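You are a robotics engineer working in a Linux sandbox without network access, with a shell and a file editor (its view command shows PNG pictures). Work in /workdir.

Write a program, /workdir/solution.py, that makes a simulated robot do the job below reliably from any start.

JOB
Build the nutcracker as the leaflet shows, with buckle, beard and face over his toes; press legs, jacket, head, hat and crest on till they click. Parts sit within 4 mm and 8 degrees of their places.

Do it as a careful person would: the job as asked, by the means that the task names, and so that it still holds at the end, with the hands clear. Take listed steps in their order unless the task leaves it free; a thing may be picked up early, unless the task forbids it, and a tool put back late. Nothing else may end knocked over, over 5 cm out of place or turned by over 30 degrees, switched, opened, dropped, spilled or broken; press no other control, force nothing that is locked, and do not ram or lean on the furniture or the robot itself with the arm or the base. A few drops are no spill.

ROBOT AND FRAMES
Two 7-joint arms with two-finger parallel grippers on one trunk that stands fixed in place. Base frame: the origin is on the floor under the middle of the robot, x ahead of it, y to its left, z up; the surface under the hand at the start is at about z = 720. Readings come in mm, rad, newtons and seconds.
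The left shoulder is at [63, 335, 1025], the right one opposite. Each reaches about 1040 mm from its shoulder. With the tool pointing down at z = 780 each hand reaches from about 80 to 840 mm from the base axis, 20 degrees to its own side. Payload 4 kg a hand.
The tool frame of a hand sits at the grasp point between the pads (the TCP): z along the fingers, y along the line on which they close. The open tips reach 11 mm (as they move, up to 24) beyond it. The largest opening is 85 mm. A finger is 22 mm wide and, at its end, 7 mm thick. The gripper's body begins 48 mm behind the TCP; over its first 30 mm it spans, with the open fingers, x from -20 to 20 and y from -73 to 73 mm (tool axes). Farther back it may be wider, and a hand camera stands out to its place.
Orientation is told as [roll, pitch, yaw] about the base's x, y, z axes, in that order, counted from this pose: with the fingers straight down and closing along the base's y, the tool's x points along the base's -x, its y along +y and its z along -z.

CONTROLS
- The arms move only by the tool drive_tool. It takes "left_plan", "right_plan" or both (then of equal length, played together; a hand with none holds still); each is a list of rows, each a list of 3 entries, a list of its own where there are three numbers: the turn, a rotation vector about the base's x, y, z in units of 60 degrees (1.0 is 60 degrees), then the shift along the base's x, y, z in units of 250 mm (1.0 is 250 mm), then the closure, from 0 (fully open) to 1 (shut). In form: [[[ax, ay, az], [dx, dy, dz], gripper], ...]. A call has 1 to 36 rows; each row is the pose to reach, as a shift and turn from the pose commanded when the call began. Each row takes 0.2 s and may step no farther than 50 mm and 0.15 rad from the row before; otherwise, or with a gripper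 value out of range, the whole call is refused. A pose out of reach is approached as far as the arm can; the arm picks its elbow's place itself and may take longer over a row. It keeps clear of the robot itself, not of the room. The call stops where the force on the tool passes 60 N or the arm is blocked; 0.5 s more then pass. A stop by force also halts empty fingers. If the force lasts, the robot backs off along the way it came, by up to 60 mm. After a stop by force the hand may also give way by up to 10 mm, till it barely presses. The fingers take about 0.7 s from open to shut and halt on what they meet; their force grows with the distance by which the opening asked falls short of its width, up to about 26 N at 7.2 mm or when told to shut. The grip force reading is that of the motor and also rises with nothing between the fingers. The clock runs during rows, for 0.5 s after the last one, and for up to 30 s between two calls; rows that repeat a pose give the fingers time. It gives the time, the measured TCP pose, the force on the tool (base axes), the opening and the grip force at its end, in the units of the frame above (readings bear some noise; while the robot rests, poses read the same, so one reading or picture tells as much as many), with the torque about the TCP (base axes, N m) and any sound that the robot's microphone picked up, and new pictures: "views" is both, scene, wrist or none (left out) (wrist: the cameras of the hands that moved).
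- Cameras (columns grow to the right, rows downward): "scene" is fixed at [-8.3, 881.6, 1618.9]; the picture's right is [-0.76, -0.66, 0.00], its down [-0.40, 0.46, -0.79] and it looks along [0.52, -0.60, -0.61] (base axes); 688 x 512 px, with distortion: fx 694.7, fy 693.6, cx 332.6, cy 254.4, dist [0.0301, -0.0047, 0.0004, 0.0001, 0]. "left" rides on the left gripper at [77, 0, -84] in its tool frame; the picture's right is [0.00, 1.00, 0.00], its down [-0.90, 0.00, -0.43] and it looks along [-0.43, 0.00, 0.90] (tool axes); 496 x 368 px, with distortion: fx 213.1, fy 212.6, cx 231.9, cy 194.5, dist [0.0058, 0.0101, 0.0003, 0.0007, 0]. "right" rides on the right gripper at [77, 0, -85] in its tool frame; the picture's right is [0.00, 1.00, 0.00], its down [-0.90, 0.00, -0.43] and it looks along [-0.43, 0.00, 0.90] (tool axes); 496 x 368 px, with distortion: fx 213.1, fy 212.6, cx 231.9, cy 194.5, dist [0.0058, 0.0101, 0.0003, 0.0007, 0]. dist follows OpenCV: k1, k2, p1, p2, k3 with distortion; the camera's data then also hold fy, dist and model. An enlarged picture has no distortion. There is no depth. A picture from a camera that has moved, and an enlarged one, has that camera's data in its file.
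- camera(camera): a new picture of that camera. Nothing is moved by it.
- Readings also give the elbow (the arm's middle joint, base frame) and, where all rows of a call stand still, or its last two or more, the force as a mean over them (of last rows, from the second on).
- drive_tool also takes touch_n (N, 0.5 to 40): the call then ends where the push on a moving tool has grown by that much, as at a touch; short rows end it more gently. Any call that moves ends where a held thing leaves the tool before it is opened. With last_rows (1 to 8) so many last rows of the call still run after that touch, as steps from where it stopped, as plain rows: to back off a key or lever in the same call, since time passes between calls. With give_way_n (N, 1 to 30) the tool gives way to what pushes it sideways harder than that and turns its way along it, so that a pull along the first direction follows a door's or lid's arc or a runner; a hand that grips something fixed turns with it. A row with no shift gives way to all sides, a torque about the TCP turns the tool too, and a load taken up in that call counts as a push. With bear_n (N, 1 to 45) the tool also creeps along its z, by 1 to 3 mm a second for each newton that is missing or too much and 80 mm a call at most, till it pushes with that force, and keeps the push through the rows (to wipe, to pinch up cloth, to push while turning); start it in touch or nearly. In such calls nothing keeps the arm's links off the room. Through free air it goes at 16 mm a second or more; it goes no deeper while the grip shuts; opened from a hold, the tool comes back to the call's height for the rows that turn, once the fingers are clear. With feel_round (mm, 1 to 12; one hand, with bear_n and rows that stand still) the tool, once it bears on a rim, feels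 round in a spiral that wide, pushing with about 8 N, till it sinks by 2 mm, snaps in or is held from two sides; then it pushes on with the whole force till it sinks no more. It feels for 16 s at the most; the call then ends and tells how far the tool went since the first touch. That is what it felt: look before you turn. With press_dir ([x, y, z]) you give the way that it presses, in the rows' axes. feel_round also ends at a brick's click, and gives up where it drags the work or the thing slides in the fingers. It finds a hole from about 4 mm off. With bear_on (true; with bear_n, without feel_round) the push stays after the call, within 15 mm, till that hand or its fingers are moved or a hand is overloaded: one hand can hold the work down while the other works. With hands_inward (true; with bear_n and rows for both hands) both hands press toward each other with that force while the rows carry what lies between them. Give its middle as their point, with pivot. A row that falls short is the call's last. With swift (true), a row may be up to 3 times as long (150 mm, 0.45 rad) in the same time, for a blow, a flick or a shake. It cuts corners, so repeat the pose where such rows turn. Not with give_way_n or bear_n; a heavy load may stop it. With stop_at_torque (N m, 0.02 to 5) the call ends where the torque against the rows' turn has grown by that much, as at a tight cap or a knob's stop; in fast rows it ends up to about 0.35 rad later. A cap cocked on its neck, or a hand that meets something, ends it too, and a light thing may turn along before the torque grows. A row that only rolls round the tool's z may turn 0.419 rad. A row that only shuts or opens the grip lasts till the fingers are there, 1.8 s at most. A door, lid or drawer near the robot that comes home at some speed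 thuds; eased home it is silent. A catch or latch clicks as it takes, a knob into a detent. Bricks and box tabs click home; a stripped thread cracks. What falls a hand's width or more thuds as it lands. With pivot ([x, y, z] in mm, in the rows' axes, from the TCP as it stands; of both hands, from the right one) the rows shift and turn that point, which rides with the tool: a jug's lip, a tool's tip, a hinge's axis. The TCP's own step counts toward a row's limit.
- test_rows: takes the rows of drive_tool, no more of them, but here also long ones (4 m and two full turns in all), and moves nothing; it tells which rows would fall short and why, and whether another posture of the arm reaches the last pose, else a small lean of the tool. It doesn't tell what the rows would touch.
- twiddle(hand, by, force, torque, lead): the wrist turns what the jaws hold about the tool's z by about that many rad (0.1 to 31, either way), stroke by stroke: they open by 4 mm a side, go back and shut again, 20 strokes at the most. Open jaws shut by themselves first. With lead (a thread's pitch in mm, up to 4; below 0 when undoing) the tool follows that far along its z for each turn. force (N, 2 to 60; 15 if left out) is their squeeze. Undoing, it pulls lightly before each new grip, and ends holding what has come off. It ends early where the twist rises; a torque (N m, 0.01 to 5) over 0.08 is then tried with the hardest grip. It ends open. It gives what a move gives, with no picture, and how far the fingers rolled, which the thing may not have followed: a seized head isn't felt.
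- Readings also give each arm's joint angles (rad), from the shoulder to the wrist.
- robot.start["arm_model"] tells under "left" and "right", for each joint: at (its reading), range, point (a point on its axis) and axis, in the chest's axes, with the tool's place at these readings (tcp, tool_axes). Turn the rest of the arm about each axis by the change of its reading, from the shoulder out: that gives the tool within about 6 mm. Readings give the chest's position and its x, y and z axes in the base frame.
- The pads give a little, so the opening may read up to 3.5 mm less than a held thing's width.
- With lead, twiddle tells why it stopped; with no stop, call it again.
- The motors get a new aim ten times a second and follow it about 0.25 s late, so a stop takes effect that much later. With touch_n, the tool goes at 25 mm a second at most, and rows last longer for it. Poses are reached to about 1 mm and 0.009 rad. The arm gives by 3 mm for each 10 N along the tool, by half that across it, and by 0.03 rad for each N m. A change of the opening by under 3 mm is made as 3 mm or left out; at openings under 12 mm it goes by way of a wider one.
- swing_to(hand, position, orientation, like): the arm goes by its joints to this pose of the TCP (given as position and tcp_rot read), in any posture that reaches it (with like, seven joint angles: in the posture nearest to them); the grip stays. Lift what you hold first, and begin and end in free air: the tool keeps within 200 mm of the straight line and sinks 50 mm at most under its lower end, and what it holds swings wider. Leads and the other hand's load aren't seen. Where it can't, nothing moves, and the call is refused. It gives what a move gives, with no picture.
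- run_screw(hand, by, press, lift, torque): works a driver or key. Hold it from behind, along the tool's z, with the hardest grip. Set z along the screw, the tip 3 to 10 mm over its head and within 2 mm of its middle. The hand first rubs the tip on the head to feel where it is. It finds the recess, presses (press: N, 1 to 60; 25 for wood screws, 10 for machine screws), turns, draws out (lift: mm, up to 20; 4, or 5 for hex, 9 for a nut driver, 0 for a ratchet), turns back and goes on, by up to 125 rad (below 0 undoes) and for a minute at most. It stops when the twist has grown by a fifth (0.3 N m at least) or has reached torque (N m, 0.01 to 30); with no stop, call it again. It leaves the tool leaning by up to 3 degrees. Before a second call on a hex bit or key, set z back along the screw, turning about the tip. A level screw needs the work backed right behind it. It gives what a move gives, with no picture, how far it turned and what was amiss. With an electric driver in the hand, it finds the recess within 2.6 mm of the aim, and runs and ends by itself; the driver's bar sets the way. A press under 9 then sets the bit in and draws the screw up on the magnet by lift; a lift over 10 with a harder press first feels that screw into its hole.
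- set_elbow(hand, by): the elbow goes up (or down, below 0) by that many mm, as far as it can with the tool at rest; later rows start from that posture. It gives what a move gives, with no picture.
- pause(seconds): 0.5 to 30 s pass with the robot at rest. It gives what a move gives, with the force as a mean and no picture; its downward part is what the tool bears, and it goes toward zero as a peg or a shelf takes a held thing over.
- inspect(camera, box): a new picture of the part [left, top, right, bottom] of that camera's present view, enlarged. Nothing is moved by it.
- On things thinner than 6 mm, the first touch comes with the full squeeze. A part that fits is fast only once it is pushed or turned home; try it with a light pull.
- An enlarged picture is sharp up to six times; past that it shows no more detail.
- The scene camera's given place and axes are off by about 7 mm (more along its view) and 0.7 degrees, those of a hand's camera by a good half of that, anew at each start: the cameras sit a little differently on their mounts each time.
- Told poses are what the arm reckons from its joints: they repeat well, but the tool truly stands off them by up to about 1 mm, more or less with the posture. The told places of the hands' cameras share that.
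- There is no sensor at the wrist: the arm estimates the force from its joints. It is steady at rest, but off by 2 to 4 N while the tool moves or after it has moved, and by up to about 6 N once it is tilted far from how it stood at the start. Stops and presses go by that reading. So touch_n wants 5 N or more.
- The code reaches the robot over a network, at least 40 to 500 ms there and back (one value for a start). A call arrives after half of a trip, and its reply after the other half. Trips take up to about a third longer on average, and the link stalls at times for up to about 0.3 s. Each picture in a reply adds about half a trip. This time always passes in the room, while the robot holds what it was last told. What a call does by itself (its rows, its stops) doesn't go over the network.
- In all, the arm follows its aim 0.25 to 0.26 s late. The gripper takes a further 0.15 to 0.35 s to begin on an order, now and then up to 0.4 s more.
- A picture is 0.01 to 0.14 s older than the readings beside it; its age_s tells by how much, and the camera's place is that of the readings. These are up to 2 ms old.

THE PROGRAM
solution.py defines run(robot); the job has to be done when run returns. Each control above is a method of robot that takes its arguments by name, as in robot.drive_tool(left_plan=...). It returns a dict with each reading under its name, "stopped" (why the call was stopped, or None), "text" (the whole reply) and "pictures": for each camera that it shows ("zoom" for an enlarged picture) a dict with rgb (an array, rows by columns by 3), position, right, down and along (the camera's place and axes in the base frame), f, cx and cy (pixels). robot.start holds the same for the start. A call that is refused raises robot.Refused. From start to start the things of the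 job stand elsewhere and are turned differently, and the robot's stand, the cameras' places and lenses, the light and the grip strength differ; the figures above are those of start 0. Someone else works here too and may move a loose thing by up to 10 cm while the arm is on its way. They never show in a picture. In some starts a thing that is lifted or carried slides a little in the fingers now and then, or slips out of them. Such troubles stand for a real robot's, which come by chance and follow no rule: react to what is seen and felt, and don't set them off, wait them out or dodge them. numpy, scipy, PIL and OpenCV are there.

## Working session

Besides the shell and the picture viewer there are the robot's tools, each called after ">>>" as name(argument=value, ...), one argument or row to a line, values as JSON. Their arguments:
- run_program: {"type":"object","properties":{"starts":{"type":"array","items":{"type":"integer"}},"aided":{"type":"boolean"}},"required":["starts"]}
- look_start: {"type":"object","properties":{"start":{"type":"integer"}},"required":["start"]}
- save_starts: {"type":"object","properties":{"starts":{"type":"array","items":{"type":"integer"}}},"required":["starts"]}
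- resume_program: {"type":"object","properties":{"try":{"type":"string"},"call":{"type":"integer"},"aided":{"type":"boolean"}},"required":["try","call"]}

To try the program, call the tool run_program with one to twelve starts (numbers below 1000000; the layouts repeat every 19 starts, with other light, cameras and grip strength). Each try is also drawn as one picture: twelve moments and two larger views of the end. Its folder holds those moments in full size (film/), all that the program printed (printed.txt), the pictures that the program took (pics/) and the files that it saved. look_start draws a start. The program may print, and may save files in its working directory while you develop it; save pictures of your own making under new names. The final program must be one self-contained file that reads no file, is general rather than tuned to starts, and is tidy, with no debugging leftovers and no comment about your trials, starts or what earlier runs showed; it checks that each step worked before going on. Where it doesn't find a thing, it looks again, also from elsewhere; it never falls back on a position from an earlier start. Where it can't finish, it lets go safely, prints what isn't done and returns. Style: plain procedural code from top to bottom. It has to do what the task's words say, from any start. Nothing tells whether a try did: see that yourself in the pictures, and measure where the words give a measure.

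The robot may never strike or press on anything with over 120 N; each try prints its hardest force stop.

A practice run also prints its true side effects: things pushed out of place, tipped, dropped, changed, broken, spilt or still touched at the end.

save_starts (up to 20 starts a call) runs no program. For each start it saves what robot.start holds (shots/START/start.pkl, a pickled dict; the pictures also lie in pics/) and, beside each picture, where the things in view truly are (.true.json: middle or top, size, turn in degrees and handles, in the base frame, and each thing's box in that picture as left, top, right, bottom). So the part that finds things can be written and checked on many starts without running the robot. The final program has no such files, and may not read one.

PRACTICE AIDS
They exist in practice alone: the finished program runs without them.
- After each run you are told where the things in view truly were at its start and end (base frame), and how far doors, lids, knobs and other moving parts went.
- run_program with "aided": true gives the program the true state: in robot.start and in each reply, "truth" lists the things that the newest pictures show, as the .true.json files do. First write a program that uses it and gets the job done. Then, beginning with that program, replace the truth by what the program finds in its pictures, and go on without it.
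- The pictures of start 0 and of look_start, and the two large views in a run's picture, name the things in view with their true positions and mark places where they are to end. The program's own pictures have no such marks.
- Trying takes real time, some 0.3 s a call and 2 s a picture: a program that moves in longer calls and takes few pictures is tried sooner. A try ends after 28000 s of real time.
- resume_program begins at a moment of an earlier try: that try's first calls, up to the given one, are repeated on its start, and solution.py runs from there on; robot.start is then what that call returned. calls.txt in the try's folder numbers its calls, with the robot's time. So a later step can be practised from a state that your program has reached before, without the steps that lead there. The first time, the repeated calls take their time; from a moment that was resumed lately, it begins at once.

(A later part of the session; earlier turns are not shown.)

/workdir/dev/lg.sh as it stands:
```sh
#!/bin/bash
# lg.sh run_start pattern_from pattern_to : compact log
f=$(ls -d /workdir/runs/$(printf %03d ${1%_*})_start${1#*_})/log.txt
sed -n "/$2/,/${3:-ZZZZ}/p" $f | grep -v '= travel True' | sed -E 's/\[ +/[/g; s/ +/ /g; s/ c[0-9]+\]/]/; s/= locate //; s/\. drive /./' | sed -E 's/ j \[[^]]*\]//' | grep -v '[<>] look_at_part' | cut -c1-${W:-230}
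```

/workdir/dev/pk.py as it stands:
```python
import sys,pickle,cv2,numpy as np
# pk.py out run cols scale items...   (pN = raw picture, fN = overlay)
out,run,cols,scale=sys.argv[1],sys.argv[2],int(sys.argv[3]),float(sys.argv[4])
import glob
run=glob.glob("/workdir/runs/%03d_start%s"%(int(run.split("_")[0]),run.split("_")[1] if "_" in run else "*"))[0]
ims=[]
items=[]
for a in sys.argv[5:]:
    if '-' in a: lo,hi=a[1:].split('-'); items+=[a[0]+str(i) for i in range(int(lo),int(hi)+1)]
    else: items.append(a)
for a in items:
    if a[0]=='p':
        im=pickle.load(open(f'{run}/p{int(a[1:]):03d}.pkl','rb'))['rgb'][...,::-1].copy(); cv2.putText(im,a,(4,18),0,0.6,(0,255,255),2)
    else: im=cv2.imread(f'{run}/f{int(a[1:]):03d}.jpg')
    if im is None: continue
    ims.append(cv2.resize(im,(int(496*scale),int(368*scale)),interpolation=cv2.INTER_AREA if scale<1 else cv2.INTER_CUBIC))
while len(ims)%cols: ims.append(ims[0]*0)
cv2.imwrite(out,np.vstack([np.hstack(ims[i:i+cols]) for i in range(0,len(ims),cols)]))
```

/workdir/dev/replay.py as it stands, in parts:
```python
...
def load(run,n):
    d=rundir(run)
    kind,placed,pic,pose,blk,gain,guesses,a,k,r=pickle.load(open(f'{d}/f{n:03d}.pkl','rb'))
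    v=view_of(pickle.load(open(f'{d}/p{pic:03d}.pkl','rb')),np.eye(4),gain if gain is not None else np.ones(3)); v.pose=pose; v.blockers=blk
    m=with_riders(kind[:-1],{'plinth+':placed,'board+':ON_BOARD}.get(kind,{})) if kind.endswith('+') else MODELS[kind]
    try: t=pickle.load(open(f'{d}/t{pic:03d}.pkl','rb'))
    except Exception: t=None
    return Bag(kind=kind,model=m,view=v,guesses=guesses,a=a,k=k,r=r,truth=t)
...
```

```bash
cd /workdir && cat > dev/moved.py <<'E'
import glob,pickle,sys,numpy as np
for run in sorted(glob.glob('/workdir/runs/0*')):
    if int(run.split('/')[-1][:3])<int(sys.argv[1]): continue
    last={}; out=[]; done=set()
    for f in sorted(glob.glob(run+'/t[0-9]*.pkl')):
        for t in pickle.load(open(f,'rb')):
            n=t['name']; c=np.array(t['centre'])
            if 'leg' in n or 'arm' in n: continue
            if n in last and n not in done:
                d=c-last[n]
                if abs(d[2])>5: done.add(n)
                elif np.hypot(*d[:2])>4: out.append(f"{n}@{f[-7:-4]} {d[:2]}")
            last[n]=c
    if out: print(run.split('/')[-1],'; '.join(out)[:300])
E
python3 dev/moved.py 10; W=200 dev/lg.sh 31_12 'fit_part arm 1' 'fit_part arm 2' | grep -B14 -A22 blocked | cut -c1-170
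```

```text
020_start15 parade staff@080 [ 8. -2.]; nutcracker parts board@080 [ 5. -2.]
020_start4 hat crest@143 [-2.  4.]
026_start15 hat crest@004 [ 3. -3.]; tall hat@005 [ 3. -3.]; hat crest@005 [ 3. -4.]; tall hat@007 [-4. -1.]; hat crest@007 [-4. -1.]; painted head@009 [-4.  1.]; tall hat@009 [-4.  1.]; hat crest@009 [-6.  2.]
028_start10 nutcracker leaflet@013 [26. -1.]
031_start11 nutcracker leaflet@099 [28. -1.]
[229 t457] f82 p70 arm q0.85 e0.81 c0.92 n96 [672.2 -42.7 947.6][-1. -1.9 -84.7] ERR [0.7 0. 0.8] yaw 0 tilt 2/1
[229 t457] = look_at_load True hold [-14.1 0.7 -14.8][0.8 27.9 -0.1]
[229 t457] < holds_steady True
[230 t457] f83 p71 plinth+ q0.87 e0.84 c0.93 n5 [665.2 25.5 720.9][0. -0.1 -84.6] ERR [1.2 -0.5 1.4] yaw -4 tilt 0/0
[230 t457] = measure_figure [668.2 -6.8 910. ][0. -0.3 -84.6]
[232 t457] .l 5 [668.6 -12.4 949.1] F [-0.5 -0.7 3.5] gap 22.0 
[232 t462] > holds_steady left
[233 t462] f84 p72 arm q0.87 e0.90 c0.84 n1 [668.9 -7. 929.6][-0.1 -0.1 -84.3] ERR [0.8 1.9 1.7] yaw 1 tilt 0/0
[233 t462] = look_at_load True hold [-13.8 1. -14.7][0.7 27.8 0.3]
[233 t462] < holds_steady True
[234 t462] .l 2 [667.9 -12.2 946.1] F [-0.9 0.7 3.9] gap 22.0 
[235 t464] .l 9 {'touch_n': 8} [668.1 -12.2 940.5] F [-0.3 0. 3.3] gap 22.0 ["stopped in row 7 (left hand): the force on the tool changed by as much as was asked; the com
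[236 t467] .l 14 {'bear_n': 9} [668.4 -13.3 938.6] F [1.9 -2.6 7.7] gap 22.0 
[237 t470] .l 3 [667.1 -10.5 944.1] F [0.6 -1.6 0.2] gap 22.0 
[237 t472] < put_on blocked
[237 t472] = plan arm 1 left w22.0 lean0 tilt 28 at [667.9 -12.6 929.3] goal 0 end [668.3 -7.2 909.9][0. 0. -84.6]
[237 t472] > put_on left arm 1
[239 t472] .l 6 [671.6 -47.6 966.8] F [-1.2 -0.7 1.5] gap 22.0 
[239 t475] > holds_steady left
[240 t475] f85 p73 arm q0.80 e0.74 c0.91 n1 [671.7 -41.1 947.3][0. -0.6 -84.4] ERR [1.7 -1.4 -0.6] yaw 1 tilt 1/1
[240 t475] f86 p73 arm q0.82 e0.77 c0.91 n170 [671.6 -39.7 948.2][-0.2 -1. -84.2] ERR [1.6 -0.4 0.3] yaw 1 tilt 1/1
[240 t475] f87 p73 arm q0.82 e0.76 c0.91 n96 [671.6 -39.1 948.6][-0.5 -1. -83.9] ERR [1.4 0.3 0.7] yaw 1 tilt 1/1
[240 t475] = look_at_load True hold [-14.8 0.9 -14.2][1.1 27.2 0.6]
[240 t475] < holds_steady True
[241 t475] f88 p74 plinth+ q0.87 e0.84 c0.93 n5 [665.4 25.9 720.7][0.1 -0.1 -83.8] ERR [1.3 -0.1 1.2] yaw -3 tilt 0/0
[241 t475] = measure_figure [668.6 -6.4 909.8][0.1 -0.3 -83.9]
[243 t475] .l 5 [668.5 -13. 948.6] F [-1.4 -0.4 1.8] gap 22.0 
[243 t480] > holds_steady left
[244 t480] f89 p75 arm q0.90 e0.91 c0.89 n1 [668.6 -6.7 929.4][-0.7 -0.3 -84.3] ERR [1.2 -2. -0.4] yaw -0 tilt 1/1
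[244 t480] = look_at_load True hold [-14.4 1. -14. ][0.2 27.4 0.1]
[244 t480] < holds_steady True
[245 t480] .l 2 [668.7 -13.1 945.4] F [-2. -0.3 2.3] gap 22.0 
[246 t482] .l 8 {'touch_n': 8} [668.4 -13.7 928.6] F [-1. -1.3 4.3] gap 22.0 
[247 t485] .l 1 [668. -13.1 927.7] F [-1.7 0.8 1.3] gap 35.9 
[248 t486] .l 8 [664.9 17.3 985.6] F [-2.5 -0.6 1.1] gap 35.9 
[248 t489] < put_on on
[248 t489] > make_sure left arm 1
```

>>> run_program(
  starts=[114,115,116,117,118,119,120,123,124,125,129,132],
  aided=true,
)

```text
start 114: the program ran to its end; ended at 657 s after 417 calls; force stops 0; side effects: none; picture: runs/034_start114/film.png
truly, at the start (base frame, mm): nutcracker plinth middle [642.0, 133.0, 738.0], turned 151.0 degrees; coat skirt middle [625.0, -17.0, 746.0], turned 1.0 degrees; buckled belt middle [693.0, 403.0, 746.0], turned -97.0 degrees; sleeved arm middle [754.0, 318.0, 795.0], turned -97.0 degrees; sleeved arm middle [762.0, 381.0, 795.0], turned 83.0 degrees; parade staff middle [634.0, 405.0, 810.0], turned -97.0 degrees; booted leg middle [592.0, 309.0, 780.0], turned -97.0 degrees; booted leg middle [652.0, 302.0, 780.0], turned -97.0 degrees; braided jacket middle [641.0, -351.0, 747.0], turned 136.0 degrees; painted head middle [761.0, -334.0, 746.0], turned -55.0 degrees; tall hat middle [676.0, -111.0, 744.0], turned 117.0 degrees; hat crest middle [584.0, -220.0, 729.0], turned -123.0 degrees; nutcracker parts board middle [684.0, 359.0, 775.0], turned -97.0 degrees
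truly, at the end (base frame, mm): nutcracker plinth middle [642.0, 133.0, 738.0], turned 151.0 degrees; coat skirt middle [642.0, 133.0, 838.0], turned 151.0 degrees; buckled belt middle [642.0, 133.0, 846.0], turned 151.0 degrees; sleeved arm middle [614.0, 148.0, 874.0], turned 151.0 degrees; sleeved arm middle [670.0, 117.0, 874.0], turned -29.0 degrees; parade staff middle [697.0, 134.0, 812.0], turned -119.0 degrees; booted leg middle [629.0, 140.0, 784.0], turned 154.0 degrees; booted leg middle [655.0, 126.0, 784.0], turned -28.0 degrees; braided jacket middle [640.0, 128.0, 890.0], turned 151.0 degrees; painted head middle [644.0, 136.0, 944.0], turned 151.0 degrees; tall hat middle [642.0, 133.0, 984.0], turned 49.0 degrees; nutcracker parts board middle [684.0, 358.0, 775.0], turned -97.0 degrees
The head slipped out of the right hand.
The nutcracker is built.

start 115: the program ran to its end; ended at 1821 s after 912 calls; force stops 0; side effects: none; picture: runs/034_start115/film.png
truly, at the start (base frame, mm): nutcracker plinth middle [658.0, 146.0, 738.0], turned -90.0 degrees; coat skirt middle [694.0, -16.0, 746.0], turned 64.0 degrees; buckled belt middle [664.0, 490.0, 746.0], turned -83.0 degrees; sleeved arm middle [744.0, 423.0, 795.0], turned -83.0 degrees; sleeved arm middle [736.0, 486.0, 795.0], turned 97.0 degrees; parade staff middle [606.0, 478.0, 810.0], turned -83.0 degrees; booted leg middle [588.0, 375.0, 780.0], turned -83.0 degrees; booted leg middle [648.0, 383.0, 780.0], turned -83.0 degrees; braided jacket middle [875.0, -240.0, 747.0], turned -23.0 degrees; painted head middle [595.0, -302.0, 746.0], turned 147.0 degrees; tall hat middle [594.0, -20.0, 744.0], turned 95.0 degrees; hat crest middle [759.0,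 -179.0, 729.0], turned -132.0 degrees; nutcracker parts board middle [665.0, 445.0, 775.0], turned -83.0 degrees; nutcracker leaflet middle [870.0, 72.0, 853.0], turned -90.0 degrees
truly, at the end (base frame, mm): nutcracker plinth middle [658.0, 146.0, 738.0], turned -90.0 degrees; coat skirt middle [658.0, 147.0, 838.0], turned 88.0 degrees; buckled belt middle [659.0, 147.0, 846.0], turned 88.0 degrees; sleeved arm middle [659.0, 178.0, 874.0], turned 88.0 degrees; sleeved arm middle [657.0, 115.0, 874.0], turned -92.0 degrees; parade staff middle [735.0, 109.0, 727.0], turned -17.0 degrees; booted leg middle [658.0, 161.0, 784.0], turned 179.0 degrees; booted leg middle [658.0, 132.0, 784.0], turned -77.0 degrees; braided jacket middle [653.0, 147.0, 890.0], turned 88.0 degrees; painted head middle [661.0, 147.0, 944.0], turned 89.0 degrees; tall hat middle [658.0, 147.0, 984.0], turned 80.0 degrees; hat crest middle [658.0, 147.0, 1014.0], turned -92.0 degrees; nutcracker parts board middle [666.0, 445.0, 775.0], turned -83.0 degrees
The jacket slipped out of the right hand.
The staff slipped out of the right hand.
Stopped: the staff would not go on. Not done: staff.

start 116: the program ran to its end; ended at 623 s after 391 calls; force stops 0; side effects: none; picture: runs/034_start116/film.png
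truly, at the start (base frame, mm): nutcracker plinth middle [649.0, -31.0, 738.0], turned 141.0 degrees; coat skirt middle [670.0, -231.0, 746.0], turned 24.0 degrees; buckled belt middle [681.0, 320.0, 746.0], turned -70.0 degrees; sleeved arm middle [774.0, 272.0, 795.0], turned -70.0 degrees; sleeved arm middle [752.0, 331.0, 795.0], turned 110.0 degrees; parade staff middle [628.0, 295.0, 810.0], turned -70.0 degrees; booted leg middle [634.0, 191.0, 780.0], turned -70.0 degrees; booted leg middle [690.0, 211.0, 780.0], turned -70.0 degrees; braided jacket middle [791.0, -387.0, 747.0], turned 75.0 degrees; painted head middle [603.0, -345.0, 746.0], turned -59.0 degrees; tall hat middle [687.0, -443.0, 744.0], turned 168.0 degrees; hat crest middle [605.0, -466.0, 729.0], turned -8.0 degrees; nutcracker parts board middle [693.0, 276.0, 775.0], turned -70.0 degrees
truly, at the end (base frame, mm): nutcracker plinth middle [649.0, -31.0, 738.0], turned 141.0 degrees; coat skirt middle [649.0, -31.0, 838.0], turned -39.0 degrees; buckled belt middle [650.0, -30.0, 846.0], turned 141.0 degrees; sleeved arm middle [673.0, -51.0, 874.0], turned -39.0 degrees; sleeved arm middle [624.0, -11.0, 874.0], turned 141.0 degrees; parade staff middle [701.0, -38.0, 813.0], turned 138.0 degrees; booted leg middle [638.0, -22.0, 784.0], turned -118.0 degrees; booted leg middle [660.0, -40.0, 784.0], turned -72.0 degrees; braided jacket middle [646.0, -34.0, 890.0], turned 141.0 degrees; painted head middle [651.0, -28.0, 944.0], turned 142.0 degrees; tall hat middle [649.0, -31.0, 984.0], turned 24.0 degrees; hat crest middle [649.0, -31.0, 1013.0], turned -93.0 degrees
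The hat slipped out of the right hand.
The nutcracker is built.

start 117: the program ran to its end; ended at 614 s after 384 calls; force stops 0; side effects: none; picture: runs/034_start117/film.png
truly, at the start (base frame, mm): nutcracker plinth middle [640.0, 36.0, 738.0], turned 61.0 degrees; coat skirt middle [643.0, -105.0, 746.0], turned 15.0 degrees; buckled belt middle [733.0, 363.0, 746.0], turned -96.0 degrees; sleeved arm middle [796.0, 279.0, 795.0], turned -96.0 degrees; sleeved arm middle [803.0, 342.0, 795.0], turned 84.0 degrees; parade staff middle [674.0, 364.0, 810.0], turned -96.0 degrees; booted leg middle [634.0, 268.0, 780.0], turned -96.0 degrees; booted leg middle [693.0, 261.0, 780.0], turned -96.0 degrees; braided jacket middle [577.0, -205.0, 758.0], turned -90.0 degrees; painted head middle [669.0, -366.0, 746.0], turned -129.0 degrees; tall hat middle [778.0, -337.0, 744.0], turned -108.0 degrees; hat crest middle [608.0, -292.0, 729.0], turned -170.0 degrees
truly, at the end (base frame, mm): nutcracker plinth middle [640.0, 36.0, 738.0], turned 61.0 degrees; coat skirt middle [640.0, 36.0, 838.0], turned 59.0 degrees; buckled belt middle [641.0, 36.0, 846.0], turned 59.0 degrees; sleeved arm middle [624.0, 9.0, 874.0], turned -120.0 degrees; sleeved arm middle [656.0, 63.0, 874.0], turned 60.0 degrees; parade staff middle [643.0, -21.0, 813.0], turned -60.0 degrees; booted leg middle [647.0, 48.0, 784.0], turned 165.0 degrees; booted leg middle [633.0, 23.0, 784.0], turned -104.0 degrees; braided jacket middle [636.0, 38.0, 890.0], turned 60.0 degrees; painted head middle [643.0, 34.0, 944.0], turned 59.0 degrees; tall hat middle [640.0, 36.0, 984.0], turned -64.0 degrees; hat crest middle [640.0, 36.0, 1013.0], turned -89.0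 degrees
The nutcracker is built.

start 118: the program ran to its end; ended at 790 s after 472 calls; force stops 0; side effects: none; picture: runs/034_start118/film.png
truly, at the start (base frame, mm): nutcracker plinth middle [679.0, 127.0, 738.0], turned 82.0 degrees; coat skirt middle [682.0, -10.0, 746.0], turned -165.0 degrees; buckled belt middle [682.0, 457.0, 746.0], turned -85.0 degrees; sleeved arm middle [761.0, 388.0, 795.0], turned -85.0 degrees; sleeved arm middle [755.0, 451.0, 795.0], turned 95.0 degrees; parade staff middle [624.0, 447.0, 810.0], turned -85.0 degrees; booted leg middle [604.0, 344.0, 780.0], turned -85.0 degrees; booted leg middle [664.0, 350.0, 780.0], turned -85.0 degrees; braided jacket middle [592.0, -128.0, 747.0], turned -118.0 degrees; painted head middle [818.0, -272.0, 746.0], turned 3.0 degrees; tall hat middle [689.0, -169.0, 744.0], turned 83.0 degrees; hat crest middle [879.0, -201.0, 729.0], turned -175.0 degrees; nutcracker parts board middle [683.0, 412.0, 775.0], turned -85.0 degrees
truly, at the end (base frame, mm): nutcracker plinth middle [679.0, 127.0, 738.0], turned 82.0 degrees; coat skirt middle [679.0, 127.0, 838.0], turned -97.0 degrees; buckled belt middle [680.0, 127.0, 846.0], turned 83.0 degrees; sleeved arm middle [683.0, 159.0, 874.0], turned 83.0 degrees; sleeved arm middle [675.0, 96.0, 874.0], turned -97.0 degrees; parade staff middle [700.0, 76.0, 812.0], turned -83.0 degrees; booted leg middle [681.0, 141.0, 784.0], turned 171.0 degrees; booted leg middle [677.0, 113.0, 784.0], turned 96.0 degrees; braided jacket middle [675.0, 128.0, 890.0], turned 83.0 degrees; painted head middle [683.0, 127.0, 944.0], turned 83.0 degrees; tall hat middle [679.0, 127.0, 984.0], turned 48.0 degrees; hat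 crest middle [679.0, 127.0, 1013.0], turned 108.0 degrees; nutcracker parts board middle [683.0, 412.0, 775.0], turned -84.0 degrees
The jacket slipped out of the left hand.
The jacket slipped out of the right hand.
The nutcracker is built.

start 119: the program ran to its end; ended at 319 s after 209 calls; force stops 0; side effects: none; picture: runs/034_start119/film.png
truly, at the start (base frame, mm): nutcracker plinth middle [653.0, 155.0, 738.0], turned 93.0 degrees; coat skirt middle [707.0, -48.0, 746.0], turned -92.0 degrees; buckled belt middle [664.0, 387.0, 746.0], turned -90.0 degrees; sleeved arm middle [735.0, 311.0, 795.0], turned -90.0 degrees; sleeved arm middle [735.0, 374.0, 795.0], turned 90.0 degrees; parade staff middle [605.0, 383.0, 810.0], turned -90.0 degrees; booted leg middle [575.0, 283.0, 780.0], turned -90.0 degrees; booted leg middle [635.0, 282.0, 780.0], turned -90.0 degrees; braided jacket middle [621.0, -408.0, 747.0], turned -157.0 degrees; painted head middle [624.0, -92.0, 746.0], turned -108.0 degrees; tall hat middle [798.0, -313.0, 744.0], turned 137.0 degrees; hat crest middle [675.0, -292.0, 729.0], turned 64.0 degrees; nutcracker leaflet middle [872.0, 25.0, 853.0], turned -90.0 degrees; nutcracker parts board middle [660.0, 342.0, 775.0], turned -90.0 degrees
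truly, at the end (base frame, mm): nutcracker plinth middle [653.0, 155.0, 738.0], turned 93.0 degrees; coat skirt middle [654.0, 155.0, 838.0], turned -87.0 degrees; buckled belt middle [652.0, 332.0, 746.0], turned -92.0 degrees; sleeved arm middle [735.0, 311.0, 795.0], turned -90.0 degrees; sleeved arm middle [735.0, 374.0, 795.0], turned 90.0 degrees; parade staff middle [605.0, 383.0, 810.0], turned -90.0 degrees; booted leg middle [653.0, 169.0, 784.0], turned -178.0 degrees; booted leg middle [654.0, 140.0, 784.0], turned -87.0 degrees; braided jacket middle [621.0, -408.0, 747.0], turned -157.0 degrees; painted head middle [624.0, -92.0, 746.0], turned -108.0 degrees; tall hat middle [798.0, -313.0, 744.0], turned 137.0 degrees; hat crest middle [675.0, -292.0, 729.0], turned 64.0 degrees; nutcracker parts board middle [660.0, 342.0, 775.0], turned -90.0 degrees
Stopped: the board is nowhere to be seen. Not done: belt, jacket, arm 1, arm 2, head, hat, crest, staff.

start 120: the program ran to its end; ended at 910 s after 445 calls; force stops 0; side effects: none; picture: runs/034_start120/film.png
truly, at the start (base frame, mm): nutcracker plinth middle [640.0, 123.0, 738.0], turned 113.0 degrees; coat skirt middle [635.0, -15.0, 746.0], turned -122.0 degrees; buckled belt middle [697.0, 510.0, 746.0], turned -100.0 degrees; sleeved arm middle [753.0, 422.0, 795.0], turned -100.0 degrees; sleeved arm middle [765.0, 485.0, 795.0], turned 80.0 degrees; parade staff middle [638.0, 516.0, 810.0], turned -100.0 degrees; booted leg middle [591.0, 423.0, 780.0], turned -100.0 degrees; booted leg middle [650.0, 412.0, 780.0], turned -100.0 degrees; braided jacket middle [669.0, -176.0, 747.0], turned 101.0 degrees; painted head middle [562.0, -283.0, 746.0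], turned -160.0 degrees; tall hat middle [810.0, -160.0, 744.0], turned -115.0 degrees; hat crest middle [697.0, -346.0, 729.0], turned -153.0 degrees; nutcracker parts board middle [685.0, 467.0, 775.0], turned -100.0 degrees
truly, at the end (base frame, mm): nutcracker plinth middle [640.0, 123.0, 738.0], turned 113.0 degrees; coat skirt middle [641.0, 123.0, 838.0], turned -68.0 degrees; buckled belt middle [641.0, 124.0, 846.0], turned 112.0 degrees; sleeved arm middle [628.0, 152.0, 874.0], turned 113.0 degrees; sleeved arm middle [652.0, 94.0, 874.0], turned -67.0 degrees; parade staff middle [685.0, 91.0, 812.0], turned 42.0 degrees; booted leg middle [635.0, 136.0, 784.0], turned -172.0 degrees; booted leg middle [646.0, 110.0, 784.0], turned -97.0 degrees; braided jacket middle [636.0, 121.0, 890.0], turned 113.0 degrees; painted head middle [644.0, 125.0, 944.0], turned 113.0 degrees; tall hat middle [640.0, 123.0, 984.0], turned -111.0 degrees; hat crest middle [640.0, 123.0, 1014.0], turned -82.0 degrees; nutcracker parts board middle [686.0, 468.0, 775.0], turned -101.0 degrees
The nutcracker is built.

start 123: the program ran to its end; ended at 657 s after 394 calls; force stops 0; side effects: none; picture: runs/034_start123/film.png
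truly, at the start (base frame, mm): nutcracker plinth middle [646.0, 75.0, 738.0], turned 4.0 degrees; coat skirt middle [798.0, -258.0, 746.0], turned 172.0 degrees; buckled belt middle [710.0, 435.0, 746.0], turned -98.0 degrees; sleeved arm middle [770.0, 349.0, 795.0], turned -98.0 degrees; sleeved arm middle [779.0, 412.0, 795.0], turned 82.0 degrees; parade staff middle [651.0, 438.0, 810.0], turned -98.0 degrees; booted leg middle [608.0, 343.0, 780.0], turned -98.0 degrees; booted leg middle [667.0, 335.0, 780.0], turned -98.0 degrees; braided jacket middle [703.0, -365.0, 747.0], turned 94.0 degrees; painted head middle [587.0, -158.0, 746.0], turned 113.0 degrees; tall hat middle [697.0, -144.0, 744.0], turned 170.0 degrees; hat crest middle [643.0, -240.0, 729.0], turned -90.0 degrees; nutcracker parts board middle [700.0, 391.0, 775.0], turned -98.0 degrees; nutcracker leaflet middle [864.0, 30.0, 853.0], turned -90.0 degrees
truly, at the end (base frame, mm): nutcracker plinth middle [647.0, 75.0, 738.0], turned 4.0 degrees; coat skirt middle [646.0, 75.0, 838.0], turned -176.0 degrees; buckled belt middle [647.0, 74.0, 846.0], turned 4.0 degrees; sleeved arm middle [615.0, 73.0, 874.0], turned -176.0 degrees; sleeved arm middle [678.0, 77.0, 874.0], turned 4.0 degrees; parade staff middle [602.0, 43.0, 812.0], turned 49.0 degrees; booted leg middle [661.0, 76.0, 784.0], turned -70.0 degrees; booted leg middle [632.0, 74.0, 784.0], turned -131.0 degrees; braided jacket middle [646.0, 80.0, 890.0], turned 4.0 degrees; painted head middle [646.0, 72.0, 944.0], turned 1.0 degrees; tall hat middle [646.0, 75.0, 984.0], turned 142.0 degrees; hat crest middle [646.0, 75.0, 1014.0], turned -84.0 degrees; nutcracker parts board middle [699.0, 391.0, 775.0], turned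 -98.0 degrees
The nutcracker is built.

start 124: the program ran to its end; ended at 819 s after 451 calls; force stops 0; side effects: none; picture: runs/034_start124/film.png
truly, at the start (base frame, mm): nutcracker plinth middle [646.0, 93.0, 738.0], turned 68.0 degrees; coat skirt middle [570.0, -130.0, 746.0], turned -141.0 degrees; buckled belt middle [691.0, 488.0, 746.0], turned -92.0 degrees; sleeved arm middle [759.0, 409.0, 795.0], turned -92.0 degrees; sleeved arm middle [762.0, 472.0, 795.0], turned 88.0 degrees; parade staff middle [632.0, 485.0, 810.0], turned -92.0 degrees; booted leg middle [598.0, 386.0, 780.0], turned -92.0 degrees; booted leg middle [658.0, 384.0, 780.0], turned -92.0 degrees; braided jacket middle [874.0, -242.0, 747.0], turned -126.0 degrees; painted head middle [668.0, -250.0, 746.0], turned -44.0 degrees; tall hat middle [681.0, -75.0, 744.0], turned 28.0 degrees; hat crest middle [806.0, -181.0, 729.0], turned 100.0 degrees; nutcracker leaflet middle [869.0, 78.0, 853.0], turned -91.0 degrees; nutcracker parts board middle [686.0, 443.0, 775.0], turned -92.0 degrees
truly, at the end (base frame, mm): nutcracker plinth middle [646.0, 93.0, 738.0], turned 68.0 degrees; coat skirt middle [647.0, 93.0, 838.0], turned -111.0 degrees; buckled belt middle [648.0, 93.0, 846.0], turned 69.0 degrees; sleeved arm middle [635.0, 63.0, 874.0], turned -111.0 degrees; sleeved arm middle [658.0, 122.0, 874.0], turned 69.0 degrees; parade staff middle [652.0, 37.0, 813.0], turned 40.0 degrees; booted leg middle [652.0, 106.0, 784.0], turned 157.0 degrees; booted leg middle [641.0, 79.0, 784.0], turned 81.0 degrees; braided jacket middle [642.0, 95.0, 890.0], turned 69.0 degrees; painted head middle [650.0, 92.0, 944.0], turned 69.0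 degrees; tall hat middle [647.0, 93.0, 984.0], turned 66.0 degrees; hat crest middle [647.0, 93.0, 1013.0], turned -117.0 degrees; nutcracker parts board middle [686.0, 443.0, 775.0], turned -92.0 degrees
The nutcracker is built.

start 125: the program ran to its end; ended at 737 s after 418 calls; force stops 0; side effects: none; picture: runs/034_start125/film.png
truly, at the start (base frame, mm): nutcracker plinth middle [651.0, 182.0, 738.0], turned -96.0 degrees; coat skirt middle [702.0, 21.0, 746.0], turned -63.0 degrees; buckled belt middle [667.0, 515.0, 746.0], turned -78.0 degrees; sleeved arm middle [753.0, 455.0, 795.0], turned -78.0 degrees; sleeved arm middle [740.0, 517.0, 795.0], turned 102.0 degrees; parade staff middle [611.0, 498.0, 810.0], turned -78.0 degrees; booted leg middle [602.0, 394.0, 780.0], turned -78.0 degrees; booted leg middle [661.0, 406.0, 780.0], turned -78.0 degrees; braided jacket middle [587.0, -72.0, 747.0], turned 69.0 degrees; painted head middle [671.0, -228.0, 746.0], turned -58.0 degrees; tall hat middle [836.0, -210.0, 744.0], turned -105.0 degrees; hat crest middle [717.0, -82.0, 729.0], turned 27.0 degrees
truly, at the end (base frame, mm): nutcracker plinth middle [652.0, 182.0, 738.0], turned -95.0 degrees; coat skirt middle [652.0, 182.0, 838.0], turned 83.0 degrees; buckled belt middle [650.0, 182.0, 846.0], turned -97.0 degrees; sleeved arm middle [648.0, 151.0, 874.0], turned -98.0 degrees; sleeved arm middle [656.0, 214.0, 874.0], turned 82.0 degrees; parade staff middle [628.0, 232.0, 812.0], turned -50.0 degrees; booted leg middle [650.0, 168.0, 784.0], turned -140.0 degrees; braided jacket middle [656.0, 182.0, 890.0], turned -98.0 degrees; painted head middle [648.0, 183.0, 944.0], turned -99.0 degrees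; tall hat middle [652.0, 182.0, 984.0], turned -67.0 degrees; hat crest middle [652.0, 182.0, 1013.0], turned -80.0 degrees; nutcracker parts board middle [673.0, 470.0, 775.0], turned -78.0 degrees
The nutcracker is built.

start 129: the program ran to its end; ended at 577 s after 389 calls; force stops 0; side effects: none; picture: runs/034_start129/film.png
truly, at the start (base frame, mm): nutcracker plinth middle [627.0, 18.0, 738.0], turned -117.0 degrees; coat skirt middle [765.0, -437.0, 746.0], turned 30.0 degrees; buckled belt middle [786.0, 368.0, 746.0], turned -106.0 degrees; sleeved arm middle [833.0, 275.0, 795.0], turned -106.0 degrees; sleeved arm middle [851.0, 336.0, 795.0], turned 74.0 degrees; parade staff middle [728.0, 380.0, 810.0], turned -106.0 degrees; booted leg middle [672.0, 292.0, 780.0], turned -106.0 degrees; booted leg middle [729.0, 275.0, 780.0], turned -106.0 degrees; braided jacket middle [586.0, -237.0, 747.0], turned 119.0 degrees; painted head middle [683.0, -338.0, 746.0], turned -18.0 degrees; tall hat middle [634.0, -120.0, 744.0], turned -62.0 degrees; hat crest middle [704.0, -118.0, 729.0], turned -76.0 degrees; nutcracker parts board middle [770.0, 326.0, 775.0], turned -106.0 degrees; nutcracker leaflet middle [863.0, -21.0, 853.0], turned -92.0 degrees
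truly, at the end (base frame, mm): nutcracker plinth middle [627.0, 18.0, 738.0], turned -117.0 degrees; coat skirt middle [627.0, 17.0, 838.0], turned 62.0 degrees; buckled belt middle [626.0, 18.0, 846.0], turned -118.0 degrees; sleeved arm middle [612.0, -11.0, 874.0], turned -118.0 degrees; sleeved arm middle [642.0, 45.0, 874.0], turned 62.0 degrees; parade staff middle [624.0, 72.0, 812.0], turned -105.0 degrees; booted leg middle [621.0, 5.0, 784.0], turned 168.0 degrees; booted leg middle [634.0, 30.0, 784.0], turned 32.0 degrees; braided jacket middle [631.0, 15.0, 890.0], turned -118.0 degrees; painted head middle [624.0, 19.0, 944.0], turned -118.0 degrees; tall hat middle [627.0, 18.0, 984.0], turned -86.0 degrees; hat crest middle [627.0, 18.0, 1014.0], turned -92.0 degrees
The nutcracker is built.

start 132: the program ran to its end; ended at 656 s after 401 calls; force stops 0; side effects: none; picture: runs/034_start132/film.png
truly, at the start (base frame, mm): nutcracker plinth middle [652.0, 159.0, 738.0], turned 163.0 degrees; coat skirt middle [620.0, -35.0, 746.0], turned -86.0 degrees; buckled belt middle [761.0, 472.0, 746.0], turned -87.0 degrees; sleeved arm middle [836.0, 399.0, 795.0], turned -87.0 degrees; sleeved arm middle [833.0, 462.0, 795.0], turned 93.0 degrees; parade staff middle [703.0, 463.0, 810.0], turned -87.0 degrees; booted leg middle [678.0, 362.0, 780.0], turned -87.0 degrees; booted leg middle [738.0, 365.0, 780.0], turned -87.0 degrees; braided jacket middle [606.0, -224.0, 747.0], turned 25.0 degrees; painted head middle [692.0, -378.0, 746.0], turned -19.0 degrees; tall hat middle [781.0, -247.0, 744.0], turned -37.0 degrees; hat crest middle [643.0, -142.0, 729.0], turned 25.0 degrees; nutcracker leaflet middle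 [858.0, 67.0, 853.0], turned -91.0 degrees
truly, at the end (base frame, mm): nutcracker plinth middle [652.0, 159.0, 738.0], turned 163.0 degrees; coat skirt middle [652.0, 158.0, 838.0], turned -16.0 degrees; buckled belt middle [652.0, 159.0, 846.0], turned 164.0 degrees; sleeved arm middle [621.0, 167.0, 874.0], turned 164.0 degrees; sleeved arm middle [682.0, 150.0, 874.0], turned -16.0 degrees; parade staff middle [705.0, 172.0, 812.0], turned -138.0 degrees; booted leg middle [638.0, 163.0, 784.0], turned 178.0 degrees; booted leg middle [666.0, 154.0, 784.0], turned -16.0 degrees; braided jacket middle [651.0, 154.0, 890.0], turned 164.0 degrees; painted head middle [653.0, 162.0, 944.0], turned 164.0 degrees; tall hat middle [652.0, 158.0, 984.0], turned -39.0 degrees; hat crest middle [652.0, 158.0, 1013.0], turned -92.0 degrees
The nutcracker is built.
```

```bash
cd /workdir; W=170 dev/lg.sh 34_115 't' 'fit_part leg 2' | grep -i 'plinth' | head -30; echo; W=170 dev/lg.sh 34_119 'fit_part belt' | grep -v '\] \.[lr]' | head -50
```

```text
[12 t10] > find plinth
[13 t10] f5 p7 plinth+ q0.57 e0.45 c0.79 n73 [663.6 144.6 720.7][0.1 -1.1 -89.7] ERR [5.6 -1. 1.2] yaw 0 tilt 1/0
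[14 t10] f6 p8 plinth+ q0.79 e0.69 c0.98 n73 [658.5 147.6 720.3][-0.2 0.2 90. ] ERR [0.5 1.7 0.8] yaw 180 tilt 0/0
[19 t28] f7 p9 plinth q0.74 e0.73 c0.76 n3 [659. 148. 723.4][-0.4 -0. 89.8] ERR [0.9 2. 3.9] yaw 180 tilt 0/0
[19 t28] = solve_eye 1 res 0.02 eye [0.5 -0.4 2.7] [-0.14, 0.01, 0.03] plinth [658.1 148.1 720.1][0. 0. 89.9]
[23 t33] f8 p10 plinth q0.78 e0.79 c0.75 n3 [660.9 144.7 719.3][-0.4 -0.1 89.9] ERR [2.7 -1.3 -0.2] yaw 180 tilt 0/0
[23 t33] = solve_eye 2 res 0.04 eye [2.4 -1. 2. ] [-0.05, -0.0, 0.08] plinth [659.2 146.3 720.1][0. 0. 89.9]
[26 t36] f9 p11 plinth q0.72 e0.67 c0.81 n3 [659.2 146.2 719.6][-0.3 0.1 89.8] ERR [1.1 0.2 0.1] yaw 180 tilt 0/0
[26 t36] = solve_eye 3 res 0.08 eye [2. -1. 1.9] [-0.06, 0.11, 0.01] plinth [659.2 146.3 720.1][0. 0. 89.9]
[30 t42] f10 p12 plinth q0.74 e0.71 c0.79 n3 [659. 146.7 720.2][-0. -0. 89.9] ERR [1. 0.7 0.7] yaw 180 tilt 0/0
[30 t42] = solve_eye 4 res 0.08 eye [2.4 -0.9 1. ] [-0.11, 0.01, 0.06] plinth [658.9 146.1 721. ][0. 0. 89.9]
[33 t45] f11 p13 plinth q0.68 e0.69 c0.65 n3 [659.2 145.8 721.1][0.1 -0.4 89.8] ERR [1.2 -0.3 1.6] yaw 180 tilt 0/0
[33 t45] = solve_eye 5 res 0.11 eye [2. -1.6 1.7] [-0.2, 0.09, 0.04] plinth [659. 146.2 720.3][0. 0. 89.9]
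[38 t52] f12 p14 plinth q0.72 e0.78 c0.63 n3 [665.3 148. 725.4][0.3 -0.1 90. ] ERR [7.4 2. 5.9] yaw 180 tilt 0/0
[38 t52] = solve_eye 1 res 0.02 eye [-0. -1.7 4.6] [0.2, 0.11, 0.05] plinth [665.7 147.6 720.2][0. 0. 90.]
[41 t56] f13 p15 plinth q0.70 e0.73 c0.65 n3 [654. 151.7 718. ][-0.3 0.4 89.9] ERR [-4. 5.8 -1.5] yaw 180 tilt 0/0
[41 t56] = solve_eye 2 res 0.04 eye [1.2 5.3 8.1] [0.32, 0.03, 0.2] plinth [658.5 146.3 720. ][0. 0. 89.8]
[45 t61] f14 p16 plinth q0.64 e0.67 c0.59 n3 [658.5 146.2 720. ][-1.2 -0. 89.5] ERR [0.1 0.2 0.5] yaw 179 tilt 1/0
[45 t61] = solve_eye 3 res 0.12 eye [0.9 4.4 8.6] [0.2, 0.01, 0.54] plinth [658.5 146.4 719.3][0. 0. 89.5]
[48 t64] f15 p17 plinth q0.72 e0.69 c0.78 n3 [658.4 147. 719.9][-0. -0.1 89.5] ERR [0.4 1. 0.4] yaw 180 tilt 0/0
[48 t64] = solve_eye 4 res 0.19 eye [0.3 3.1 8.9] [-0.07, 0.16, 0.35] plinth [658.5 146.6 719.1][0. 0. 89.7]
[52 t69] f16 p18 plinth q0.65 e0.63 c0.67 n3 [658.3 146.3 720.1][0. -0.1 89.7] ERR [0.3 0.2 0.6] yaw 180 tilt 0/0
[52 t69] = solve_eye 5 res 0.24 eye [0.4 3. 8.4] [-0.15, 0.15, 0.27] plinth [658.3 146.5 719.9][0. 0. 89.8]
[96 t131] f40 p45 plinth+ q0.70 e0.74 c0.64 n5 [658.4 146.6 720.1][-0. -0. 89.8] ERR [0.4 0.6 0.6] yaw 180 tilt 0/0
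[119 t162] f47 p52 plinth+ q0.79 e0.82 c0.74 n5 [658.5 146.3 720.2][-0.1 -0.1 89.8] ERR [0.5 0.2 0.7] yaw 180 tilt 0/0
[144 t205] f55 p59 plinth+ q0.83 e0.83 c0.83 n5 [658.4 146.2 719.5][0. 0.1 89.8] ERR [0.4 0.2 0. ] yaw 180 tilt 0/0
[167 t247] f64 p66 plinth+ q0.84 e0.80 c0.92 n5 [658.1 146.3 719. ][0.1 -0. 89.8] ERR [0.1 0.3 -0.5] yaw 180 tilt 0/0
[244 t424] f90 p82 plinth+ q0.87 e0.89 c0.84 n5 [658. 146.8 720.3][0. 0.1 90.3] ERR [-0. 0.8 0.8] yaw -180 tilt 0/0
[270 t470] f99 p89 plinth+ q0.82 e0.81 c0.84 n5 [658.8 146.9 719.2][-0.2 0.1 89.9] ERR [0.7 0.9 -0.3] yaw 180 tilt 0/0
[299 t518] f111 p96 plinth+ q0.73 e0.74 c0.71 n5 [658.5 145.8 719.9][-0.1 0.1 89.6] ERR [0.5 -0.1 0.4] yaw 180 tilt 0/0

[137 t216] > fit_part belt
[137 t216] = plan belt left w52.0 lean0 tilt 0 at [665.4 388.6 764.4] goal 0 end [654. 155.6 840.2][0. 0. 92.8]
[137 t216] > take belt
[140 t229] f44 p47 belt q0.94 e0.96 c0.92 n3 [665. 388.3 741.1][0.2 -0.2 -89.6] ERR [-0.1 1.3 0.6] yaw 0 tilt 0/0
[140 t229] f45 p47 belt q0.94 e0.96 c0.92 n39 [665. 388.3 741.1][0.2 -0.2 -89.6] ERR [-0.1 1.3 0.6] yaw 0 tilt 0/0
[142 t235] f46 p48 belt q0.28 e0.21 c0.41 n3 [663.1 381.9 741.1][0.2 -0.2 -85.3] ERR [10. 50.9 0.6] yaw 7 tilt 0/0
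[143 t237] = plan belt left w52.0 lean0 tilt 0 at [665. 388.4 765.1] goal 0 end [654. 155.6 840.2][0. 0. 92.8]
[143 t237] > take belt
[147 t248] f47 p49 belt q0.18 e0.12 c0.32 n3 [652.9 382.6 741.1][0.2 -0.2 -87.8] ERR [-0.2 50.5 0.6] yaw 4 tilt 0/0
[147 t248] f48 p49 belt q0.18 e0.10 c0.43 n39 [652.5 376.1 741.2][-0. 0. 67.2] ERR [1.5 43.7 0.7] yaw 159 tilt 0/0
[147 t248] > search_for belt
[147 t248] > search_for board
[150 t252] > find board
[151 t252] f49 p51 board+ q0.53 e0.57 c0.47 n1 [660.5 344. 719.1][0.2 0.1 -90. ] ERR [0.4 2. -1.2] yaw 0 tilt 0/0
[152 t252] f50 p52 board+ q0.45 e0.40 c0.52 n1 [671.6 291.4 720.8][0.2 0.1 -60.4] ERR [11.4 -50.7 0.5] yaw 30 tilt 0/0
[153 t252] f51 p53 board+ q0.28 e0.19 c0.50 n1 [722.8 89.4 718.8][-0.3 -0.1 87.7] ERR [62.6 -252.7 -1.5] yaw 178 tilt 0/0
[154 t252] f52 p54 board+ q0.30 e0.19 c0.62 n1 [534.9 -87.1 722.2][0.1 -0.3 179.8] ERR [-124.9 -429. 1.9] yaw -90 tilt 0/0
[154 t252] < find False
[157 t261] > find board
[158 t261] f53 p56 board+ q0.59 e0.59 c0.59 n1 [660. 343.5 720.4][0.1 0.1 -89.8] ERR [-0.1 1.4 0.1] yaw 0 tilt 0/0
[159 t261] f54 p57 board+ q0.42 e0.39 c0.48 n1 [648.5 287.1 720.9][-0.7 -0.5 -89.4] ERR [-10.9 -54.5 0.7] yaw 1 tilt 1/0
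[160 t261] f55 p58 board+ q0.32 e0.25 c0.46 n1 [570.2 109.5 720.8][-0.1 0.1 110. ] ERR [-89.9 -232.5 0.6] yaw -160 tilt 0/0
[161 t261] f56 p59 board+ q0.29 e0.23 c0.42 n1 [691. -124.9 719.4][-0.5 0.3 120.5] ERR [30.5 -466.9 -0.8] yaw -150 tilt 1/0
[161 t261] < find False
[164 t270] > find board
[165 t270] f57 p61 board+ q0.47 e0.42 c0.57 n1 [660.6 377.7 718.6][0.6 0.5 88.8] ERR [1.2 36.2 -1.6] yaw 179 tilt 1/0
[166 t270] f58 p62 board+ q0.47 e0.40 c0.58 n1 [696.9 318.3 715.1][0.1 -0.4 -10.6] ERR [36.5 -23.7 -5.1] yaw 79 tilt 0/0
[167 t270] f59 p63 board+ q0.29 e0.21 c0.48 n1 [559.7 537.1 718. ][0.1 -0.1 -167.8] ERR [-100.2 195.3 -2.3] yaw -78 tilt 0/0
[168 t270] f60 p64 board+ q0.31 e0.21 c0.56 n1 [598. 48.1 717.1][-0.6 0.1 -63.8] ERR [-61.5 -293.7 -3.1] yaw 26 tilt 1/0
[168 t270] < find False
[171 t278] > find board
[172 t278] f61 p66 board+ q0.49 e0.42 c0.60 n1 [809.6 341.8 720.5][0.1 -0.1 89.1] ERR [149.7 -0.2 0.3] yaw 179 tilt 0/0
[173 t278] f62 p67 board+ q0.39 e0.35 c0.47 n1 [696.9 324.8 716.9][0.8 -0.2 -5.5] ERR [36.7 -17.9 -3.3] yaw 85 tilt 1/0
[174 t278] f63 p68 board+ q0.32 e0.24 c0.50 n1 [717.6 95.5 720.8][-0.2 0.1 72.7] ERR [57.4 -246.3 0.5] yaw 163 tilt 0/0
[175 t278] f64 p69 board+ q0.25 e0.21 c0.34 n1 [551.1 498.8 721.1][-0.1 -0.1 -129.6] ERR [-108.8 156.8 0.9] yaw -40 tilt 0/0
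[175 t278] < find False
[175 t278] > park left
[180 t290] > find board
[181 t290] f65 p71 board+ q0.31 e0.21 c0.57 n1 [721.5 222.4 718.2][-0.1 0. 101. ] ERR [61.4 -119.6 -2. ] yaw -169 tilt 0/0
[182 t290] f66 p72 board+ q0.35 e0.32 c0.40 n1 [561.2 -28.4 716.3][-0.2 -0.2 89.9] ERR [-99. -370.6 -3.9] yaw 180 tilt 0/0
[183 t290] f67 p73 board+ q0.31 e0.23 c0.47 n1 [549.5 -139.5 722.1][-0.2 -0.1 -88.3] ERR [-110.3 -481.4 1.8] yaw 2 tilt 0/0
[184 t290] f68 p74 board+ q0.31 e0.22 c0.51 n1 [549.6 -439. 720.6][-0.2 -0.3 -86.6] ERR [-110.3 -780.7 0.4] yaw 3 tilt 0/0
[184 t290] < find False
[187 t298] > find board
[188 t298] f69 p76 board+ q0.31 e0.23 c0.49 n1 [547.6 -328.6 723.9][-0.7 -0.3 -179.8] ERR [-112.1 -671.3 3.7] yaw -90 tilt 1/0
[189 t298] f70 p77 board+ q0.32 e0.25 c0.45 n1 [594.3 -330.6 721.1][0. -0.2 -118.8] ERR [-65.6 -672.5 0.9] yaw -29 tilt 0/0
[190 t298] f71 p78 board+ q0.31 e0.22 c0.50 n1 [671. -704.4 716.7][0.1 -0.1 -83.3] ERR [10.9 -1046.3 -3.5] yaw 7 tilt 0/0
[191 t298] f72 p79 board+ q0.32 e0.29 c0.37 n1 [710.4 -89.4 719.8][-0. 0.2 124.8] ERR [50.3 -431.3 -0.5] yaw -145 tilt 0/0
[191 t298] < find False
[194 t304] > find board
```

```bash
cd /workdir && python3 dev/pk.py /tmp/a.png 34_119 3 1.0 p47 p48 p50 f49 f53 p55; python3 dev/pk.py /tmp/b.png 34_115 3 1.0 f5 f6 f7 f9 f12 f16; W=170 dev/lg.sh 34_119 'fit_part belt' | head -14; python3 - <<'E'
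import cv2,numpy as np
a,b=cv2.imread('/tmp/a.png'),cv2.imread('/tmp/b.png'); cv2.imwrite('/tmp/a.png',np.vstack([a,b]))
E
```

```text
[137 t216] > fit_part belt
[137 t216] = plan belt left w52.0 lean0 tilt 0 at [665.4 388.6 764.4] goal 0 end [654. 155.6 840.2][0. 0. 92.8]
[137 t216] > take belt
[139 t216] .l 15 [666. 388.3 829.1] F [0.9 0. 0. ] gap 66.0 
[140 t229] f44 p47 belt q0.94 e0.96 c0.92 n3 [665. 388.3 741.1][0.2 -0.2 -89.6] ERR [-0.1 1.3 0.6] yaw 0 tilt 0/0
[140 t229] f45 p47 belt q0.94 e0.96 c0.92 n39 [665. 388.3 741.1][0.2 -0.2 -89.6] ERR [-0.1 1.3 0.6] yaw 0 tilt 0/0
[141 t229] .l 17 {'touch_n': 10} [665.1 389.4 768.7] F [-0.4 1.1 6.8] gap 66.3 
[142 t235] f46 p48 belt q0.28 e0.21 c0.41 n3 [663.1 381.9 741.1][0.2 -0.2 -85.3] ERR [10. 50.9 0.6] yaw 7 tilt 0/0
[143 t235] .l 6 [665.1 387.8 826.2] F [1.6 -1.5 -1.8] gap 66.0 
[143 t237] = plan belt left w52.0 lean0 tilt 0 at [665. 388.4 765.1] goal 0 end [654. 155.6 840.2][0. 0. 92.8]
[143 t237] > take belt
[145 t237] .l 15 [664.7 389.2 942.5] F [2. -0.5 -1.2] gap 66.0 
[146 t245] .l 9 [664.3 388.8 829.9] F [0.8 0.1 0.1] gap 66.0 
[147 t248] f47 p49 belt q0.18 e0.12 c0.32 n3 [652.9 382.6 741.1][0.2 -0.2 -87.8] ERR [-0.2 50.5 0.6] yaw 4 tilt 0/0
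```

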